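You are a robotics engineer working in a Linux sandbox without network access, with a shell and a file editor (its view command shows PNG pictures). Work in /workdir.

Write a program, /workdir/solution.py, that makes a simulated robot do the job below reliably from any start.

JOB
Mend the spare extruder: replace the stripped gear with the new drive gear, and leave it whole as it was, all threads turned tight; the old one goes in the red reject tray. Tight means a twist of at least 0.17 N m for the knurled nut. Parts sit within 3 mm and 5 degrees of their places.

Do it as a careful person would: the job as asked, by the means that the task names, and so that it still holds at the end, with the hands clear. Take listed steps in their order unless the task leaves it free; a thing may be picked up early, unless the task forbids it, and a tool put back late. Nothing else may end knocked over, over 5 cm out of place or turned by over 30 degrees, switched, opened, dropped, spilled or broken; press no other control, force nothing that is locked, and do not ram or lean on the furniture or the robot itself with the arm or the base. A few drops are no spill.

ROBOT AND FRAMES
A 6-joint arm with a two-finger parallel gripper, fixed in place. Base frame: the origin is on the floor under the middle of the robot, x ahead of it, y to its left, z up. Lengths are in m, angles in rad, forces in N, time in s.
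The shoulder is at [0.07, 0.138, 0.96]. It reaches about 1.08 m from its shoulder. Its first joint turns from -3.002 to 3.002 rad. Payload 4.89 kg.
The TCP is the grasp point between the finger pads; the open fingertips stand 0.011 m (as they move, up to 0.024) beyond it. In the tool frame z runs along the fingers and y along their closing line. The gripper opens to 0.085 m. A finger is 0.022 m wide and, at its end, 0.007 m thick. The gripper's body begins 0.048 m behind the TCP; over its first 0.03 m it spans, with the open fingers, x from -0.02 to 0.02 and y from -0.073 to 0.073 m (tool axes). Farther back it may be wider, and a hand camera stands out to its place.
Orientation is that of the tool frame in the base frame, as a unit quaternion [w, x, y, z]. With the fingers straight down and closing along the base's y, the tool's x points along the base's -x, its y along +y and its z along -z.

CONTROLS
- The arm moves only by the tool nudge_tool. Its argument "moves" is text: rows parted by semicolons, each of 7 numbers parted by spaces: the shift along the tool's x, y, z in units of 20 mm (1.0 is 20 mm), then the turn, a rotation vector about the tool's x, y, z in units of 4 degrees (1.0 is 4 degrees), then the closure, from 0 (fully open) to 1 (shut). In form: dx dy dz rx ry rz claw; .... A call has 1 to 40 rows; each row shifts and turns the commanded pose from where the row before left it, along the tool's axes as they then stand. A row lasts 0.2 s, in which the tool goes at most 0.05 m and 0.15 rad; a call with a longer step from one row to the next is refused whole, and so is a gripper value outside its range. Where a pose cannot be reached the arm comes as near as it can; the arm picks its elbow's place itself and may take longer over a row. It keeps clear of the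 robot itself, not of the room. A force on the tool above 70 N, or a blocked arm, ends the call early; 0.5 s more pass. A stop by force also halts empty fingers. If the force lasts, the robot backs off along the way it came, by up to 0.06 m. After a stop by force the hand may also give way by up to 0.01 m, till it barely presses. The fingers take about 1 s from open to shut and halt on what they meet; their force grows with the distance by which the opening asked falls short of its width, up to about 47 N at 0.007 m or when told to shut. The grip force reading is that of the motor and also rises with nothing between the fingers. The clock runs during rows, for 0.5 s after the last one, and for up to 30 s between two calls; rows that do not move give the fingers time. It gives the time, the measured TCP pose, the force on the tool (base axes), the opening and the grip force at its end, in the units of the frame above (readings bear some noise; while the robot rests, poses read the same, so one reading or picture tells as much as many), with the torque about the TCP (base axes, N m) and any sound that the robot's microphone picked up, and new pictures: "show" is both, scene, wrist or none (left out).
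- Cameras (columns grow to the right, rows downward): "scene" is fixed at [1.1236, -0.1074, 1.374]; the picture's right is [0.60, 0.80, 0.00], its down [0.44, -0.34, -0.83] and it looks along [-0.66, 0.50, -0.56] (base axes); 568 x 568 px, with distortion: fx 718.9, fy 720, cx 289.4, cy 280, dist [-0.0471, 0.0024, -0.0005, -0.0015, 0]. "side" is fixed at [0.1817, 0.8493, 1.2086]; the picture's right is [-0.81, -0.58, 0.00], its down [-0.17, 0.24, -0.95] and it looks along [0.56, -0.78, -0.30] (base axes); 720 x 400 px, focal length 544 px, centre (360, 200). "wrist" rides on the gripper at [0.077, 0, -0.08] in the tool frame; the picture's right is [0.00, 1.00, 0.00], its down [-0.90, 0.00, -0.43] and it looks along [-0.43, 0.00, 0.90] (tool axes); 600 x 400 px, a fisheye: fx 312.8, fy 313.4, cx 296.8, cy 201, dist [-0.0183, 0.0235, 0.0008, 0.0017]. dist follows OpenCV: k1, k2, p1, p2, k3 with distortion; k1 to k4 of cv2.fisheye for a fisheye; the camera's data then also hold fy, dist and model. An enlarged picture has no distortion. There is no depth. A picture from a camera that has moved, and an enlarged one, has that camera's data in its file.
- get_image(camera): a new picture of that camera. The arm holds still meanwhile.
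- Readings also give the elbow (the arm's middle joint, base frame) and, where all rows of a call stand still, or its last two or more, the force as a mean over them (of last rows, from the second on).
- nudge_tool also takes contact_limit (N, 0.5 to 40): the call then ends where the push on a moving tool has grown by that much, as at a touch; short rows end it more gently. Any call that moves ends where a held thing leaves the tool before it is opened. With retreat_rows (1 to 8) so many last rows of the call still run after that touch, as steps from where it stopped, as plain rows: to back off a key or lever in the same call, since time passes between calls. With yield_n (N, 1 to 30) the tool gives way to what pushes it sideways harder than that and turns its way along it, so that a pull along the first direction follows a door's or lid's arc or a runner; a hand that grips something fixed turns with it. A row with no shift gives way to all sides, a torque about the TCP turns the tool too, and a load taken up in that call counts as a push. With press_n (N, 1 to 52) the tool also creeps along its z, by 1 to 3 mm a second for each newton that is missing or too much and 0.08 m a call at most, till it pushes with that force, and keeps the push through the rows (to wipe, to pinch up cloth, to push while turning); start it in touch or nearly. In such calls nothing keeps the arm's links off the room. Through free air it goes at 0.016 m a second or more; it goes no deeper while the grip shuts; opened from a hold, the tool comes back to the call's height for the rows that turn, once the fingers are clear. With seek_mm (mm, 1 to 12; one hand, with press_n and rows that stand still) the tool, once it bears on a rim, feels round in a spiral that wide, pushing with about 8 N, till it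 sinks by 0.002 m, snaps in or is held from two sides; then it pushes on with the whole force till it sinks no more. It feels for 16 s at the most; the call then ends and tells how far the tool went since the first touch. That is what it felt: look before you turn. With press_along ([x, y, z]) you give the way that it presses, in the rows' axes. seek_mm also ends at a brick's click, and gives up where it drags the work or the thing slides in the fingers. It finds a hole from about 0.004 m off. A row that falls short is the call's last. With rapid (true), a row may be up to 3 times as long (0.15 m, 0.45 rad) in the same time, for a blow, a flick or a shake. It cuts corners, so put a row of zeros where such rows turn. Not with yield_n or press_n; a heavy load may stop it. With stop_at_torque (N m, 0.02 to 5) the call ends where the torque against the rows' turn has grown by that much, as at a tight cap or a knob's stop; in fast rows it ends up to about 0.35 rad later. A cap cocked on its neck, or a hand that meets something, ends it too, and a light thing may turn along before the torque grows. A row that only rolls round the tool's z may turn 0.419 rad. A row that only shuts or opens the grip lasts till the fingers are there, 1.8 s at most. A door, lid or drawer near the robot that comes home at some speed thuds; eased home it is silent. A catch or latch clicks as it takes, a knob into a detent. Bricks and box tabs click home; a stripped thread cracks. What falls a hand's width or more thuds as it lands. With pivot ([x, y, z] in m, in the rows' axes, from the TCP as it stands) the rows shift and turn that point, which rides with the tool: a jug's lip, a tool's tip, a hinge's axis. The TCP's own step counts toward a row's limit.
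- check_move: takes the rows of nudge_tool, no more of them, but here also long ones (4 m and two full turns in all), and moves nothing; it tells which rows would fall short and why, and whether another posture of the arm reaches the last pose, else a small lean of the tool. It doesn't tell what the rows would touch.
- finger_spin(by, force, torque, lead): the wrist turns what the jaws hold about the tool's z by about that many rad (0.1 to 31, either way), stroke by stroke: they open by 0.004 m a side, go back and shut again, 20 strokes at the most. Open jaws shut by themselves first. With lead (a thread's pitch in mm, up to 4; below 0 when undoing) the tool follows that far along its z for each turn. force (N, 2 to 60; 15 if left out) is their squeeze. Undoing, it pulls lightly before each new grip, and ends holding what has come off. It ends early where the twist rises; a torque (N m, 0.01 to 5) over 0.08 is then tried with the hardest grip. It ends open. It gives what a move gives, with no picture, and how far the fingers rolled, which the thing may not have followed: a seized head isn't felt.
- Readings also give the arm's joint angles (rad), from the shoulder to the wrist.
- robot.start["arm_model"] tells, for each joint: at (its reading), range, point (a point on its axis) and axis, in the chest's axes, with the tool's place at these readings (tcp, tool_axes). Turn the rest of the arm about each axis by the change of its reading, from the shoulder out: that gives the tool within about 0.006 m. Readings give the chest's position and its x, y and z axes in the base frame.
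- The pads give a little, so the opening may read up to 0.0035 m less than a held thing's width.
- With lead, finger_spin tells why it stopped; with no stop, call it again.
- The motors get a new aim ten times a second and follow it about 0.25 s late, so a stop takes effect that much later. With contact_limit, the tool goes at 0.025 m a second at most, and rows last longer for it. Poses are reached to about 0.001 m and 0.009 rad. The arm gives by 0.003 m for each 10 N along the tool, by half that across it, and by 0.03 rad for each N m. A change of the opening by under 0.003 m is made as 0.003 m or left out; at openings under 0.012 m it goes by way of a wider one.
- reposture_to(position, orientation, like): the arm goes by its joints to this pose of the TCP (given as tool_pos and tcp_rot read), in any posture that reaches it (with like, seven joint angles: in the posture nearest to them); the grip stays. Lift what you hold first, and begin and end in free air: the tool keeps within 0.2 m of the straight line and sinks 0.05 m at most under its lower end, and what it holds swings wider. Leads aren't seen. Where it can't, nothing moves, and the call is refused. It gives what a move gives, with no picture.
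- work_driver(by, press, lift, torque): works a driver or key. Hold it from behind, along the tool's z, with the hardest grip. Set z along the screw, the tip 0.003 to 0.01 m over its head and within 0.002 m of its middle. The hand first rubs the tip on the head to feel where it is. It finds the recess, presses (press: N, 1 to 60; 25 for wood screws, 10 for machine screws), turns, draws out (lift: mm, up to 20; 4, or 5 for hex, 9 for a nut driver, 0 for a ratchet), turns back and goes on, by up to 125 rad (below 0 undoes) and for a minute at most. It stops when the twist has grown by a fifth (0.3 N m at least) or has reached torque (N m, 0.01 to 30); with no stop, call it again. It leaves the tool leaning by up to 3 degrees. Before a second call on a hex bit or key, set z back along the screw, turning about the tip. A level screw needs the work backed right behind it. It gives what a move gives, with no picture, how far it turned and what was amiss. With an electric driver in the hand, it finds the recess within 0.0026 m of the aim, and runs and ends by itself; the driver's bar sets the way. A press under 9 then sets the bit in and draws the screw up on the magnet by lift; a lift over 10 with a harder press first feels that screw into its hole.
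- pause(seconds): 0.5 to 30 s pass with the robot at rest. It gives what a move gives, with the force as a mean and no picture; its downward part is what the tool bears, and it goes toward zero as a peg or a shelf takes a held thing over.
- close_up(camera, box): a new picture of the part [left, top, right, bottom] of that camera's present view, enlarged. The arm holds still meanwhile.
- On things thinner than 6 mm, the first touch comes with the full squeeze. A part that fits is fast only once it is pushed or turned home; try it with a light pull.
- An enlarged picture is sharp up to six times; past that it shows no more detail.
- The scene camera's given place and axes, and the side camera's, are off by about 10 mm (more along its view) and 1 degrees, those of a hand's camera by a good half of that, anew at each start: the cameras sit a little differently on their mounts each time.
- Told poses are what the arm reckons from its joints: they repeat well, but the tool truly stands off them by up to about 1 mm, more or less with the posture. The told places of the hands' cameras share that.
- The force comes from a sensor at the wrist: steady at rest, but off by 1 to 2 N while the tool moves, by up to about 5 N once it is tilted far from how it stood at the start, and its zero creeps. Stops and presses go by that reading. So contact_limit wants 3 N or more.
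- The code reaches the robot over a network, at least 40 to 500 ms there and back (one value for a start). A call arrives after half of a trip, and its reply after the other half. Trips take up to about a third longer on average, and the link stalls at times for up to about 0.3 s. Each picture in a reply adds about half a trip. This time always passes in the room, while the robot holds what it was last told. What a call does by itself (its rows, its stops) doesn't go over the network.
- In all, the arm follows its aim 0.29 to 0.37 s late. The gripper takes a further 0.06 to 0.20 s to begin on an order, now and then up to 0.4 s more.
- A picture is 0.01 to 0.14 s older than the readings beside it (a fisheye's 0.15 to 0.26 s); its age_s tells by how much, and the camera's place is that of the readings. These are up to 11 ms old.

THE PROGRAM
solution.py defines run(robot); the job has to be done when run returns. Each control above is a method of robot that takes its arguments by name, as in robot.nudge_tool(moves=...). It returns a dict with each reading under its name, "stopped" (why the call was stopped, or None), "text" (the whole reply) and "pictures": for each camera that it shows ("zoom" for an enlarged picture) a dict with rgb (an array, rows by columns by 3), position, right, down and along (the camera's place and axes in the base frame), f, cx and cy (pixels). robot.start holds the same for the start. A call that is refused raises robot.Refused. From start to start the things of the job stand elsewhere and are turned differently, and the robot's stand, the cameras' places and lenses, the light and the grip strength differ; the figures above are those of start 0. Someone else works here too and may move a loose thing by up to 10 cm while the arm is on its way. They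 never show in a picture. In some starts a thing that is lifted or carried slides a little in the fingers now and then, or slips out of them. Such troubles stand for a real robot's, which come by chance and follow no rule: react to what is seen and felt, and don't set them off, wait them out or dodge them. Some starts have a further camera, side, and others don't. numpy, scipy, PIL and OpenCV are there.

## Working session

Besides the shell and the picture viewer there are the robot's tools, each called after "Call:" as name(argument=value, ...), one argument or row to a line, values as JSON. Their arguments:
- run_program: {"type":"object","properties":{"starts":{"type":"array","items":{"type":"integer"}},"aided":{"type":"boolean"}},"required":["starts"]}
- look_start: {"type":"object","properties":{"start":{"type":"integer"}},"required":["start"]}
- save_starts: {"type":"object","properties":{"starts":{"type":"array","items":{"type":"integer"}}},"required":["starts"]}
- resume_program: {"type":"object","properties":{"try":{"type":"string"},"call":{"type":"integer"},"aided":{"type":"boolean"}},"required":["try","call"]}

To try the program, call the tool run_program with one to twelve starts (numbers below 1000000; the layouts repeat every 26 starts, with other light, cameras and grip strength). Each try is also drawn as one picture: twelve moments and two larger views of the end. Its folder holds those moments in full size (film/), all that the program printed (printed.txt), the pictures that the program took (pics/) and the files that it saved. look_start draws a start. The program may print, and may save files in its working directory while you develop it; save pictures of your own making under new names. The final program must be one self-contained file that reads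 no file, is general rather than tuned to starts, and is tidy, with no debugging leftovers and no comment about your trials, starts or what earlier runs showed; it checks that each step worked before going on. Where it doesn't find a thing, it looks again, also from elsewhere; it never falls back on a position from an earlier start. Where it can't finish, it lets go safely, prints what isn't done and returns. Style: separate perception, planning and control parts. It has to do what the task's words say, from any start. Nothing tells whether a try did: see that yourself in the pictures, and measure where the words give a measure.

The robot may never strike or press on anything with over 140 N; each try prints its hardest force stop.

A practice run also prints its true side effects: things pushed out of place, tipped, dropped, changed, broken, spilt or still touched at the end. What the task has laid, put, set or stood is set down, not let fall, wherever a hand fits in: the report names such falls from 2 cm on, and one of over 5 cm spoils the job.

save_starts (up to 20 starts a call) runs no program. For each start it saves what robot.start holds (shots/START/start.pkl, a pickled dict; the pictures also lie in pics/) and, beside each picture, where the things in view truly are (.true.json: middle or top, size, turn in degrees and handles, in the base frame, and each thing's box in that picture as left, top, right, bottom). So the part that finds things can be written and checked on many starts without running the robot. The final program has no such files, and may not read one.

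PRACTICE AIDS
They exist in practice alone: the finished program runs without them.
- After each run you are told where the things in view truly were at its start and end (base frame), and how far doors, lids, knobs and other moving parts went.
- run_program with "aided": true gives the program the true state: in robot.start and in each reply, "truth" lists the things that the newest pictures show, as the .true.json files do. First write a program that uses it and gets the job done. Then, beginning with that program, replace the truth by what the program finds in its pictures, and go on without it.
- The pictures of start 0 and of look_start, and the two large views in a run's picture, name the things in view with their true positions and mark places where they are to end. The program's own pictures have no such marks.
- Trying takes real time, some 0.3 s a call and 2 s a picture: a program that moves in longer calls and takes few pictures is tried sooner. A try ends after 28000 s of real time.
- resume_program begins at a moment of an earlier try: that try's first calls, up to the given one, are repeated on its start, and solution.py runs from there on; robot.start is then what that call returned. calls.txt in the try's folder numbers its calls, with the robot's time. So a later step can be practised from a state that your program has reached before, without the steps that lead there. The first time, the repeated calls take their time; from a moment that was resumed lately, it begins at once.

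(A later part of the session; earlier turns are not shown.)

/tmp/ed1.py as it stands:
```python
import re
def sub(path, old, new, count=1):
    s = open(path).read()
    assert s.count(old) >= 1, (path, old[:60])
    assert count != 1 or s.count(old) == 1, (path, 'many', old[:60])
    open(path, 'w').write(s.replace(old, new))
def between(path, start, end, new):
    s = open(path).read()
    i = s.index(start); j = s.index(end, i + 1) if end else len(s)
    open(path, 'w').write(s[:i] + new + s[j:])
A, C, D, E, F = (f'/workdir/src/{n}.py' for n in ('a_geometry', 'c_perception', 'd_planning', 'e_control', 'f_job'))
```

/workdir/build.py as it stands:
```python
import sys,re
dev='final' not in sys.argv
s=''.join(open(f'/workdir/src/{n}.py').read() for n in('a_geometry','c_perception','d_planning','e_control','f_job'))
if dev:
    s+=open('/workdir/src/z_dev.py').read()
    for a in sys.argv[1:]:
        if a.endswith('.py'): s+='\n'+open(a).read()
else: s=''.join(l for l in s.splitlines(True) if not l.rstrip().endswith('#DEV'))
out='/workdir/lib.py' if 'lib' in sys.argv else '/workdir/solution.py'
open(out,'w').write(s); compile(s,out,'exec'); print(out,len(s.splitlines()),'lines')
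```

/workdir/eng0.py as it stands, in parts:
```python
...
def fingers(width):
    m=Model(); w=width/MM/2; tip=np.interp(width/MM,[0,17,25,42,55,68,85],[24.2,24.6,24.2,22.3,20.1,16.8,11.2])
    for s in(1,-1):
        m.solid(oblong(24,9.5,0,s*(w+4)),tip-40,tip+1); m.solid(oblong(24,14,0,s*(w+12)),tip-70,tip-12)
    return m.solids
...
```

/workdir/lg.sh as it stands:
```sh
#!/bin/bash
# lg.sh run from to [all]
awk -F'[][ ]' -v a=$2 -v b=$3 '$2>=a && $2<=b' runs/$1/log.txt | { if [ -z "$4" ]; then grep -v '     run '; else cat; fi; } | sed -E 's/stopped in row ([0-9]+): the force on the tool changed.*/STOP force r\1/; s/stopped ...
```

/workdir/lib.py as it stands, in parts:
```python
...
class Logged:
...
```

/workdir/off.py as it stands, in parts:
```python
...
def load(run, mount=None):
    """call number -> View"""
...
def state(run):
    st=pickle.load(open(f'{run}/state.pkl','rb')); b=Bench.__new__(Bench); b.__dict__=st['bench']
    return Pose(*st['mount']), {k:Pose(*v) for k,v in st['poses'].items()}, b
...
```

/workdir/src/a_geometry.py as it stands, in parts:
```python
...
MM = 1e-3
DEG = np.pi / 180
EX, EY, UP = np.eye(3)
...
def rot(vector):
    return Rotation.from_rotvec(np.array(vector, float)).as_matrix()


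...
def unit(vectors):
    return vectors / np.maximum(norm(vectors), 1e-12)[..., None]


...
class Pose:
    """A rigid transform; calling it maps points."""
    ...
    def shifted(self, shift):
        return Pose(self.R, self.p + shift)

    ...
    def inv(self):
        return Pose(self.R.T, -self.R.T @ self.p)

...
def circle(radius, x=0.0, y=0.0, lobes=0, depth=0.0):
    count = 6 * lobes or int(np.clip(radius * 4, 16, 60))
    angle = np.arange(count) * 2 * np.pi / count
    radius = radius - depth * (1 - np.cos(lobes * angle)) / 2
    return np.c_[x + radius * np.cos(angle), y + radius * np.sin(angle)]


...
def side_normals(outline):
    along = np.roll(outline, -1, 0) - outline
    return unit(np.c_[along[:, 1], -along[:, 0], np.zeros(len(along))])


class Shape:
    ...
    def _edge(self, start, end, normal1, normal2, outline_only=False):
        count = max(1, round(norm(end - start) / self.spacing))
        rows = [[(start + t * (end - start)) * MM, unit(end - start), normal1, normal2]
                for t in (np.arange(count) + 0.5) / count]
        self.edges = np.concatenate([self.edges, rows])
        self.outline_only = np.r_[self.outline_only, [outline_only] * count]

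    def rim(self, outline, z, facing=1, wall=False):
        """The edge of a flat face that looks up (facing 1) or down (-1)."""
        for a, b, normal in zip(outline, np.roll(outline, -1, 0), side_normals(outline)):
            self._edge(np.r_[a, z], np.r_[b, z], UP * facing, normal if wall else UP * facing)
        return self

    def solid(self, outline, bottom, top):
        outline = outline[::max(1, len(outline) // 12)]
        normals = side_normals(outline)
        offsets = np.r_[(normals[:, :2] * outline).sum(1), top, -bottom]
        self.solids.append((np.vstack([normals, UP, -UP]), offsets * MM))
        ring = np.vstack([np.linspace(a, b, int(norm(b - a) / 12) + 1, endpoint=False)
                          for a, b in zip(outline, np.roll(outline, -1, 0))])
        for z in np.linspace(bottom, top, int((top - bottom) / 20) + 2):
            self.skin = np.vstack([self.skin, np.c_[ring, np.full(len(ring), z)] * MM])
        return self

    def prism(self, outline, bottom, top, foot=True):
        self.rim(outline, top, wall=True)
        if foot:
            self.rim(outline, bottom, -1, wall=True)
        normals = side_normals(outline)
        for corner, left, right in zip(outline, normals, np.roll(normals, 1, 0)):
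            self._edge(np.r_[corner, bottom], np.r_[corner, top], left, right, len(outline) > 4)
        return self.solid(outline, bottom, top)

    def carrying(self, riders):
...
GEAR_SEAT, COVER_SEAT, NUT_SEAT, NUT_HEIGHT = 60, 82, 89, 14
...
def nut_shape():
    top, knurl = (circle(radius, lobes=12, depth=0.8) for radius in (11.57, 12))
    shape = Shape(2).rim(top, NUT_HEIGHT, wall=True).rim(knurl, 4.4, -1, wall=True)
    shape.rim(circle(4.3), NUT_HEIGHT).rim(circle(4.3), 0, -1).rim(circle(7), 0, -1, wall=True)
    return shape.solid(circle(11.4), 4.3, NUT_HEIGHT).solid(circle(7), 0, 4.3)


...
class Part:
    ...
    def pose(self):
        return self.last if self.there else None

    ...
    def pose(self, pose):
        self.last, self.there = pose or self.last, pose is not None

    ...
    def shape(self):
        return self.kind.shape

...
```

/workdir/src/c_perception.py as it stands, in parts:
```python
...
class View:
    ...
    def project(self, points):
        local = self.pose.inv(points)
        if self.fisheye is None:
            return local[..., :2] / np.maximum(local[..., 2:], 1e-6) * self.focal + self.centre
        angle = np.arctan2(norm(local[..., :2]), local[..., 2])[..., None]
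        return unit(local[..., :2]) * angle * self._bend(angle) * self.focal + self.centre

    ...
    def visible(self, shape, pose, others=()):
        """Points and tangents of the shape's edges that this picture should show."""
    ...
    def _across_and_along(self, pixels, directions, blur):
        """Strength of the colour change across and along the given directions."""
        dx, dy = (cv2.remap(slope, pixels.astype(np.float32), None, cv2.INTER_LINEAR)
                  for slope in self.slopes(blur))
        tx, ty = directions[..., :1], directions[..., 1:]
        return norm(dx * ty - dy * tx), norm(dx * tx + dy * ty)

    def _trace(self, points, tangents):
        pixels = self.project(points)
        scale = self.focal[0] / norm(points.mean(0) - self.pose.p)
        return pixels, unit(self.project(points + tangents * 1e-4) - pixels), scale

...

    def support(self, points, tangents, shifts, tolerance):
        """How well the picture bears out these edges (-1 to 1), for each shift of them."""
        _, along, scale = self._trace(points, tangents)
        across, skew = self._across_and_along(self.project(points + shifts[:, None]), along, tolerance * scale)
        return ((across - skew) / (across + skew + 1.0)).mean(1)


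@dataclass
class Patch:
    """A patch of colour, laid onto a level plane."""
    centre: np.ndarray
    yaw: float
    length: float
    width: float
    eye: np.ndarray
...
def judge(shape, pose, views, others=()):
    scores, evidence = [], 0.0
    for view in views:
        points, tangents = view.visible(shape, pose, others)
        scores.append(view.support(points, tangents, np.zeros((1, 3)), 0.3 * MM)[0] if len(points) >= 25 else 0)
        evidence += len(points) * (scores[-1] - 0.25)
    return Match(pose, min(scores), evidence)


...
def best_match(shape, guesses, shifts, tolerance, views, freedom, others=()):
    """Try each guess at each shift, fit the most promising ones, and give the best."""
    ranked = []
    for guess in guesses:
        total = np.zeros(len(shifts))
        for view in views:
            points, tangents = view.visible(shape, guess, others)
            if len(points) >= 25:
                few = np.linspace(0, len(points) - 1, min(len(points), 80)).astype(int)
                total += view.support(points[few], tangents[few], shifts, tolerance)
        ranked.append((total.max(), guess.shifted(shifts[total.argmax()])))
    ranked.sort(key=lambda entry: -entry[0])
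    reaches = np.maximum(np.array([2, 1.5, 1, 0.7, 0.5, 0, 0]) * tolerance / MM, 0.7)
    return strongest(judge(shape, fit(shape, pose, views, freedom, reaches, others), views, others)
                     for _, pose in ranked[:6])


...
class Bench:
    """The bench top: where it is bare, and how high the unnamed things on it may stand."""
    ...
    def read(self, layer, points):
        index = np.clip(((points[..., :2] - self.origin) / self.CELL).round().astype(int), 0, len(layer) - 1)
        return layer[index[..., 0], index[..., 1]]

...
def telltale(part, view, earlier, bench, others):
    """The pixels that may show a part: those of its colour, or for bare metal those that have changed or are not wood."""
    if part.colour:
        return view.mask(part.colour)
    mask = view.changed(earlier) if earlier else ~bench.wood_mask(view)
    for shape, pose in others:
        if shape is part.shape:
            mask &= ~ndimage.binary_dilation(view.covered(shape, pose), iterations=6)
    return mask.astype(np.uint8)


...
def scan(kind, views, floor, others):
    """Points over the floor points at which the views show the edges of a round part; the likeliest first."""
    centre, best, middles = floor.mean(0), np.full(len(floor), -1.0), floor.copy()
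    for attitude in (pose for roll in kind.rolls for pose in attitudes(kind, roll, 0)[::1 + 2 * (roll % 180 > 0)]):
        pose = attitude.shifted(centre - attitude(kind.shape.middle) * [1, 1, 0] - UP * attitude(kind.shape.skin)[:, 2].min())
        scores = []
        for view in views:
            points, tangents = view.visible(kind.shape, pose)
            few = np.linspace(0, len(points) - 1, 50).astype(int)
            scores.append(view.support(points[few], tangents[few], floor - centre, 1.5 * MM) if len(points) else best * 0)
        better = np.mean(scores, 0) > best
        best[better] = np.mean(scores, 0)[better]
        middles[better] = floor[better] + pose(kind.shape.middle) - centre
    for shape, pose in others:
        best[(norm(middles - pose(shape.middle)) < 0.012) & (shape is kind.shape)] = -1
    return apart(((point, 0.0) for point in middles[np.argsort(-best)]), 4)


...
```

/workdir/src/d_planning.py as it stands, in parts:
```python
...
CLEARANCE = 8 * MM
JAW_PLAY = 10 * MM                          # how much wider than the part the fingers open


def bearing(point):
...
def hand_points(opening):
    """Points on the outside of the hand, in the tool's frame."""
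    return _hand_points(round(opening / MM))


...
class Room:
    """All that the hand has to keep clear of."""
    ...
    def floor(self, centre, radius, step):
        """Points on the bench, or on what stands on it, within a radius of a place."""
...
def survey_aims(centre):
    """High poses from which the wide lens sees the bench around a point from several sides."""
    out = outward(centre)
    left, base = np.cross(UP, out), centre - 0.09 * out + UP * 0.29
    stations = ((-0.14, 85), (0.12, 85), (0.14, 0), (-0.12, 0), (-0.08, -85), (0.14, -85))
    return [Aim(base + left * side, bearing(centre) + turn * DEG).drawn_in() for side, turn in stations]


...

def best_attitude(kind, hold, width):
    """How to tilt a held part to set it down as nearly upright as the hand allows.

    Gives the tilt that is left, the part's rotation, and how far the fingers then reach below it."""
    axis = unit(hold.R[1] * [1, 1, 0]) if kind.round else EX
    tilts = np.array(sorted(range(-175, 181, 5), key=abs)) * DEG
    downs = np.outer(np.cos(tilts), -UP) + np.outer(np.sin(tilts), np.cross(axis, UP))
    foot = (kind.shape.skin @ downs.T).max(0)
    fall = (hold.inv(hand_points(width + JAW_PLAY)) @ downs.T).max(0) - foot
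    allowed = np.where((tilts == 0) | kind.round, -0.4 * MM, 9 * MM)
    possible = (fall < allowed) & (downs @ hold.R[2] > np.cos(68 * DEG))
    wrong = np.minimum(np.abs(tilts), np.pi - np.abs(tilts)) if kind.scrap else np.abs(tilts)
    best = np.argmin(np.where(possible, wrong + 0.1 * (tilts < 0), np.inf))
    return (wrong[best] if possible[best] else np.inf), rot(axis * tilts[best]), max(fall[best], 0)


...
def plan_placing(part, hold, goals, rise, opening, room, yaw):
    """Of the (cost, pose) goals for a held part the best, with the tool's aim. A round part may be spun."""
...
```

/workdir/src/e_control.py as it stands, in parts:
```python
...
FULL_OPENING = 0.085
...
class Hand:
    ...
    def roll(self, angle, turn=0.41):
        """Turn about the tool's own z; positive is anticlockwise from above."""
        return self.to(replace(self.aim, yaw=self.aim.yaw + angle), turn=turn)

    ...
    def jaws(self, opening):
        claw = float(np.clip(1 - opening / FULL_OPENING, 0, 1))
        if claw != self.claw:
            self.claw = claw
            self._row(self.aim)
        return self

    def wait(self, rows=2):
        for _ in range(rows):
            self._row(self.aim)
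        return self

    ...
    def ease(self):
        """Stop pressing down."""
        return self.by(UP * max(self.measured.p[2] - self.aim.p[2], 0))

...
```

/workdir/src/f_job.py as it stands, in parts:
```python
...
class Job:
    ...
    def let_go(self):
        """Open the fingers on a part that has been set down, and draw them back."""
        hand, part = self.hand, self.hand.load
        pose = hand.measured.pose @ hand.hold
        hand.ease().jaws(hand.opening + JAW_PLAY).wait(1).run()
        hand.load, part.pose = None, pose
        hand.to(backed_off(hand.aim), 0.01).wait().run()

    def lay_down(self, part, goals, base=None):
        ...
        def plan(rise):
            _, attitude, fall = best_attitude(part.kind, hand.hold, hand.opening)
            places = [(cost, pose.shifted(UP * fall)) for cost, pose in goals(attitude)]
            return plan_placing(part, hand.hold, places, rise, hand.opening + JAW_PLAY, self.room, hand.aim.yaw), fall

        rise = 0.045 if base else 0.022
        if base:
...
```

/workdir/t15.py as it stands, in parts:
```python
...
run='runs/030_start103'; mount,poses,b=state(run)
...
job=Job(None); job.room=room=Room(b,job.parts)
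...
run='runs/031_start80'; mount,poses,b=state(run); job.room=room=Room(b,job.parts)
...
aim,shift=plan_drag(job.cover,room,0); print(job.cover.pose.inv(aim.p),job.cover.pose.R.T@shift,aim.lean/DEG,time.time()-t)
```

```bash
cd /workdir; cat > /tmp/e11.py <<'E'
exec(open('/tmp/ed1.py').read())
sub(A,'''            self.rim(outline, bottom, -1, wall=True)
        normals = side_normals(outline)
        for corner, left, right in zip(outline, normals, np.roll(normals, 1, 0)):
            self._edge(np.r_[corner, bottom], np.r_[corner, top], left, right, len(outline) > 4)
        return self.solid(outline, bottom, top)
''','''            self.rim(outline, bottom, -1, wall=True)
        return self.wall(outline, bottom, top).solid(outline, bottom, top)
''')
sub(A,'''    def solid(self, outline, bottom, top):''','''    def wall(self, outline, bottom, top):
        """The upright edges of a wall."""
        normals = side_normals(outline)
        for corner, left, right in zip(outline, normals, np.roll(normals, 1, 0)):
            self._edge(np.r_[corner, bottom], np.r_[corner, top], left, right, len(outline) > 4)
        return self

    def solid(self, outline, bottom, top):''')
sub(A,'''    return shape.solid(circle(11.4), 4.3, NUT_HEIGHT).solid(circle(7), 0, 4.3)''',
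'''    shape.wall(circle(11.85), 4.4, NUT_HEIGHT - 0.4).wall(circle(7), 0, 4)
    return shape.solid(circle(11.4), 4.3, NUT_HEIGHT).solid(circle(7), 0, 4.3)''')
between(C,'    def support(self','@dataclass\nclass Patch','''    def support(self, points, tangents, shifts, tolerance):
        """How well the picture bears out each of these edge points (-1 to 1), for each shift of them."""
        _, along, scale = self._trace(points, tangents)
        across, skew = self._across_and_along(self.project(points + shifts[:, None]), along, tolerance * scale)
        return (across - skew) / (across + skew + 1.0)

    def score(self, points, tangents):
        """How well the picture bears out these edges as a whole. Parallel lines alone count for little."""
        support, along = self.support(points, tangents, np.zeros((1, 3)), 0.3 * MM)[0], self._trace(points, tangents)[1]
        crosswise = (along @ np.linalg.eigh(along.T @ along)[1][:, 0]) ** 2
        return min(support.mean(), 0.2 + support @ crosswise / (crosswise.sum() + 2))


''')
sub(C,'view.support(points, tangents, np.zeros((1, 3)), 0.3 * MM)[0] if len','view.score(points, tangents) if len')
sub(C,'total += view.support(points[few], tangents[few], shifts, tolerance)','total += view.support(points[few], tangents[few], shifts, tolerance).mean(1)')
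between(C,'        scores = []\n        for view in views:\n            points, tangents = view.visible(kind.shape, pose)\n','    for shape, pose in others:\n        best[','''        total = np.zeros(len(floor))
        for view in views:
            points, tangents = view.visible(kind.shape, pose)
            if len(points):
                few = np.linspace(0, len(points) - 1, 50).astype(int)
                total += view.support(points[few], tangents[few], floor - centre, 1.5 * MM).mean(1)
        better = total > best
        best[better], middles[better] = total[better], floor[better] + pose(kind.shape.middle) - centre
''')
sub(C,'np.full(len(floor), -1.0)','np.full(len(floor), -np.inf)')
sub(C,'(shape is kind.shape)] = -1','(shape is kind.shape)] = -np.inf')
between(D,'def best_attitude','    wrong = np','''def release_play(tilt):
    """How much the fingers open to let go. A part that is left overturned must not topple off the lower finger."""
    return JAW_PLAY if abs(tilt) < TOPPLING_TILT else 3.5 * MM


def best_attitude(kind, hold, width):
    """How to tilt a held part to set it down as nearly upright as the hand allows.

    Gives the tilt that is left, the part's rotation, and how far it has to topple from the fingers."""
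    axis = unit(hold.R[1] * [1, 1, 0]) if kind.round else EX
    tilts = np.array(sorted(range(-175, 181, 5), key=abs)) * DEG
    downs = np.outer(np.cos(tilts), -UP) + np.outer(np.sin(tilts), np.cross(axis, UP))
    foot = (kind.shape.skin @ downs.T).max(0)
    overturned = np.abs(tilts) >= TOPPLING_TILT
    reaches = [(hold.inv(hand_points(width + release_play(tilt))) @ downs.T).max(0) for tilt in (np.pi, 0)]
    fall = np.where(overturned, *reaches) - foot
    allowed = np.select([(tilts == 0) | kind.round, overturned], [-0.4 * MM, 0.9 * MM], 9 * MM)
    possible = (fall < allowed) & (downs @ hold.R[2] > np.cos(68 * DEG))
''')
sub(D,'rot(axis * tilts[best]), max(fall[best], 0)','rot(axis * tilts[best]), max(fall[best], 0) * ~overturned[best]')
sub(D,'''JAW_PLAY = 10 * MM                          # how much wider than the part the fingers open
''','''JAW_PLAY = 10 * MM                          # how much wider than the part the fingers open
TOPPLING_TILT = 67 * DEG                    # a part that is let go with less tilt comes to rest upright
''')
sub(F,'hand.ease().jaws(hand.opening + JAW_PLAY).wait(1).run()','hand.ease().jaws(hand.opening + release_play(pose.tilt)).wait(1).run()')
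sub(F,'''            _, attitude, fall = best_attitude(part.kind, hand.hold, hand.opening)
            places = [(cost, pose.shifted(UP * fall)) for cost, pose in goals(attitude)]
            return plan_placing(part, hand.hold, places, rise, hand.opening + JAW_PLAY, self.room, hand.aim.yaw), fall
''','''            _, attitude, fall = best_attitude(part.kind, hand.hold, hand.opening)
            places = [(cost, pose.shifted(UP * fall)) for cost, pose in goals(attitude)]
            opening = hand.opening + release_play(np.arccos(attitude[2, 2]))
            return plan_placing(part, hand.hold, places, rise, opening, self.room, hand.aim.yaw), fall
''')
E
python3 /tmp/e11.py; python3 build.py lib; cat t15.py | head -50
```

```text
/workdir/lib.py 2225 lines
from off import *
run='runs/030_start103'; mount,poses,b=state(run)
lib.Hand=lambda r:type('H',(),{'load':None})(); lib.Camera=lambda *a:None
job=Job(None); job.room=room=Room(b,job.parts)
for p in job.parts: p.pose=poses.get(p.name)
fr=job.frame.pose; print(np.round(fr.inv(job.cover.pose.p)/MM,1))
for roll,name in ((0,'up'),(180,'inv'),(90,'side'),(-90,'side2'),(122,'lean'),(-122,'lean2')):
  for y in (70,82,110):
    job.cover.pose=resting(job.cover,fr.R@rot(EX*roll*DEG),fr([-40*MM,y*MM,0]))
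    t=time.time()
    try:
        g,aim=plan_grasp(job.cover,room,0,fr@job.cover.seat); print(name,y,'w',round(g.width/MM),'cost %.2f lean %.0f risk %.2f'%(g.cost,norm(aim.lean)/DEG,room.risk(aim,hand_points(g.opening),2*MM)),'%.1fs'%(time.time()-t))
    except Trouble as e: print(name,y,e,'%.1fs'%(time.time()-t))
run='runs/031_start80'; mount,poses,b=state(run); job.room=room=Room(b,job.parts)
for p in job.parts: p.pose=poses.get(p.name)
t=time.time()
try: g,aim=plan_grasp(job.cover,room,0); print(g.width,g.cost,norm(aim.lean)/DEG)
except Trouble as e: print(e)
aim,shift=plan_drag(job.cover,room,0); print(job.cover.pose.inv(aim.p),job.cover.pose.R.T@shift,aim.lean/DEG,time.time()-t)
```

```bash
cd /workdir; cat > x_restore.py <<'E'
def restore(job, run):
    st = _pickle.load(open('/workdir/runs/%s/state.pkl' % run, 'rb')); b = Bench.__new__(Bench); b.__dict__ = st['bench']
    job.camera.mount = Pose(*st['mount']); job.room = Room(b, job.parts); job.calibrated = True
    for p in job.parts:
        if p.name in st['poses']: p.pose = Pose(*st['poses'][p.name])
    job.stations = survey_aims(job.frame.pose.p)
    job.hand.claw = 1 - job.hand.opening / FULL_OPENING
E
cat > x_t.py <<'E'
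TRIES = 2
def steps(self):
    restore(self, '036_start117')
    self.cover.pose = Pose(rot(UP * -112 * DEG) @ rot(EX * np.pi), np.array([0.7093, 0.3025, 0.8374]))
    return [('take off', self.take_off, self.cover)]
Job.steps = steps
E
python3 build.py x_restore.py x_t.py; python3 t15.py
```

```text
/workdir/solution.py 2240 lines
[-39.7  70.7  -0.1]
up 70 w 25 cost 0.09 lean 0 risk 0.00 2.9s
up 82 w 28 cost 0.00 lean 0 risk 0.01 0.0s
up 110 w 28 cost 0.00 lean 0 risk 0.00 0.0s
inv 70 w 28 cost 2.73 lean 0 risk 0.00 0.3s
inv 82 w 28 cost 2.53 lean 0 risk 0.00 0.1s
inv 110 w 28 cost 2.53 lean 0 risk 0.00 0.1s
side 70 w 17 cost 0.77 lean 0 risk 0.01 0.7s
side 82 w 25 cost 0.63 lean 10 risk 0.01 0.5s
side 110 w 25 cost 0.63 lean 10 risk 0.01 0.5s
side2 70 w 25 cost 0.63 lean 10 risk 0.01 0.0s
side2 82 w 25 cost 0.63 lean 10 risk 0.01 0.0s
side2 110 w 17 cost 0.77 lean 0 risk 0.00 0.0s
lean 70 no way to take the gear cover 0.8s
lean 82 w 26 cost 2.23 lean 0 risk 0.00 0.6s
lean 110 w 7 cost 1.03 lean 37 risk 0.02 0.5s
lean2 70 no way to take the gear cover 1.0s
lean2 82 w 26 cost 2.23 lean 0 risk 0.02 0.3s
lean2 110 w 26 cost 2.23 lean 0 risk 0.00 0.3s
0.0256 2.304425266311746 1.4833123786623945
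[ 0.00013251 -0.03828554 -0.01423066] [-1.99999111e-02 -5.13554012e-05 -3.02892124e-05] [ 0. -0.  0.] 1.373063564300537
```

Call:
resume_program(
  try="036_start117",
  call=170,
  aided=true,
)

```text
start 117: the program crashed; ended at 417 s after 0 calls; force stops 0; side effects: none; picture: runs/037_start117/film.png
truly, at the start (base frame, m): spare extruder middle [0.796, 0.16, 0.868], turned -48.0 degrees; motor pinion middle [0.774, 0.189, 0.889], turned -30.0 degrees; new drive gear middle [0.592, 0.306, 0.837], turned 77.0 degrees; gear cover middle [0.798, 0.163, 0.91], turned -48.0 degrees; knurled nut middle [0.758, 0.207, 0.916], turned -48.0 degrees; knurled nut middle [0.839, 0.118, 0.916], turned -48.0 degrees; stripped gear middle [0.798, 0.163, 0.89], turned -48.0 degrees; red reject tray top [0.851, 0.326, 0.824], turned 112.0 degrees; parts board middle [0.596, 0.396, 0.829], turned -47.0 degrees; red reject tray middle [0.851, 0.326, 0.832], turned 112.0 degrees
truly, at the end (base frame, m): spare extruder middle [0.796, 0.16, 0.868], turned -48.0 degrees; motor pinion middle [0.774, 0.189, 0.889], turned -30.0 degrees; new drive gear middle [0.592, 0.306, 0.837], turned 77.0 degrees; gear cover middle [0.709, 0.303, 0.828], turned -112.0 degrees; knurled nut middle [0.9, 0.22, 0.827], turned -46.0 degrees; knurled nut middle [0.931, 0.05, 0.827], turned -87.0 degrees; stripped gear middle [0.798, 0.163, 0.89], turned -48.0 degrees; red reject tray top [0.851, 0.326, 0.824], turned 111.0 degrees; red reject tray middle [0.851, 0.326, 0.832], turned 111.0 degrees; parts board middle [0.596, 0.396, 0.829], turned -47.0 degrees; dryer plug middle [0.886, 0.54, 0.867], turned -45.0 degrees; printer plug middle [0.967, 0.459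, 0.867], turned -45.0 degrees; alcohol spray bottle middle [0.728, 0.615, 0.932], turned -31.0 degrees; spray bottle trigger middle [0.702, 0.631, 1.0], turned to -0.0 degrees (shut 0.0, open 20.0); lamp plug middle [1.048, 0.377, 0.867], turned -45.0 degrees; sponge middle [0.636, 0.686, 0.836]
truly, parts that move: lamp head turns from 0 (shut) to 60 (open) degrees: -0 at the start, -0 to -0 on the way, -0 at the end; spray bottle trigger turns from 0 (shut) to 20 (open) degrees: -0 at the start, -0 to -0 on the way, -0 at the end; lamp neck turns from 0 (shut) to 50 (open) degrees: -0.1 at the start, -0.1 to -0.1 on the way, -0.1 at the end
Traceback (most recent call last):
  File "solution.py", line 2177, in run
    Job(robot).run()
    ~~~^^^^^^^
  File "solution.py", line 1513, in __init__
    self.camera = Camera(robot, self.hand)
                  ~~~~~~^^^^^^^^^^^^^^^^^^
  File "solution.py", line 861, in __init__
    first = View(robot.start["pictures"]["wrist"], self.mount)
                 ~~~~~~~~~~~~~~~~~~~~~~~^^^^^^^^^
KeyError: 'wrist'
```

```bash
cd /workdir; cat >> x_restore.py <<'E'
def run(robot):
    robot = Logged(robot)
    r = dict(robot.nudge_tool(moves='0 0 0 0 0 0 %f' % CLAW)); r['pictures'] = robot.get_image(camera='wrist')['pictures']; robot.start = r
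    Job(robot).run()
CLAW = 0
E
python3 build.py x_restore.py x_t.py
```

```text
/workdir/solution.py 2245 lines
```

Call:
resume_program(
  try="036_start117",
  call=170,
  aided=true,
)

```text
start 117: the program ran to its end; ended at 531 s after 57 calls; force stops 0; side effects: none; picture: runs/038_start117/film.png
truly, at the start (base frame, m): spare extruder middle [0.796, 0.16, 0.868], turned -48.0 degrees; motor pinion middle [0.774, 0.189, 0.889], turned -30.0 degrees; new drive gear middle [0.592, 0.306, 0.837], turned 77.0 degrees; gear cover middle [0.798, 0.163, 0.91], turned -48.0 degrees; knurled nut middle [0.758, 0.207, 0.916], turned -48.0 degrees; knurled nut middle [0.839, 0.118, 0.916], turned -48.0 degrees; stripped gear middle [0.798, 0.163, 0.89], turned -48.0 degrees; red reject tray top [0.851, 0.326, 0.824], turned 112.0 degrees; parts board middle [0.596, 0.396, 0.829], turned -47.0 degrees; red reject tray middle [0.851, 0.326, 0.832], turned 112.0 degrees
truly, at the end (base frame, m): spare extruder middle [0.796, 0.16, 0.868], turned -48.0 degrees; motor pinion middle [0.774, 0.189, 0.889], turned -30.0 degrees; new drive gear middle [0.592, 0.306, 0.837], turned 77.0 degrees; gear cover middle [0.751, 0.466, 0.828], turned 162.0 degrees; knurled nut middle [0.9, 0.22, 0.827], turned -46.0 degrees; knurled nut middle [0.931, 0.05, 0.827], turned -87.0 degrees; stripped gear middle [0.798, 0.163, 0.89], turned -48.0 degrees; red reject tray top [0.858, 0.326, 0.824], turned 113.0 degrees; spray bottle trigger middle [0.702, 0.631, 1.0], turned to -0.0 degrees (shut 0.0, open 20.0); alcohol spray bottle middle [0.728, 0.615, 0.932], turned -31.0 degrees; dryer plug middle [0.886, 0.54, 0.867], turned -45.0 degrees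; failed print middle [0.905, 0.722, 1.11], turned 111.0 degrees; printer plug middle [0.967, 0.459, 0.867], turned -45.0 degrees; parts board middle [0.596, 0.396, 0.829], turned -47.0 degrees; red reject tray middle [0.858, 0.326, 0.832], turned 113.0 degrees; sponge middle [0.636, 0.686, 0.836]
truly, parts that move: spray bottle trigger turns from 0 (shut) to 20 (open) degrees: -0 at the start, -0 to -0 on the way, -0 at the end
[57] The extruder is mended.
```

```bash
cd /workdir; ./lg.sh 038_start117 0 300 | grep -v " roll " | grep -v "in hand" | cut -c1-170
```

```text
[2 418.4] == take off 
[7 429.3] confirm gear cover [-0.2 -0.2 0. ] 0.82 true-seen [-0.1 0.7 -1.1] tilt 180 yaw -112.0
[7 429.3] grasp gear cover w 0.028 cost 2.53 lean 0 yaw 68 
[11 436.0] hold gear cover 0.78 true-seen [-0.4 0.7 0.7] tilt 180 yaw -112.0
[15 442.9] hold gear cover 0.70 true-seen [0.1 0.4 0.3] tilt 140 yaw -104.0
[17 448.1] laid gear cover height 0.2 
[26 463.0] find gear cover [0.722 0.329 0.831] [0.7343 0.3262 0.835 ] tilt 120.9 0.73 true-seen [-1.4 1. 0.3] tilt 121 yaw -104.0
[31 476.8] confirm gear cover [-0.2 0.1 0. ] 0.80 true-seen [-1.2 0.9 0.3] tilt 121 yaw -104.0
[31 476.8] grasp gear cover w 0.007 cost 0.87 lean 31 yaw 75 
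[35 483.5] hold gear cover 0.68 true-seen [-1. 0.8 0.3] tilt 120 yaw -105.0
[39 495.0] hold gear cover 0.69 true-seen [-0.7 -0.7 0.1] tilt 24 yaw 166.0
[41 500.1] laid gear cover height 0.0 
[51 517.4] find gear cover [0.752 0.47 0.842] [0.7518 0.4653 0.8192] tilt 0.5 0.77 true-seen [-0.7 0.7 0.4] tilt 0 yaw 162.0
[57 531.3] PRINT The extruder is mended. 
```

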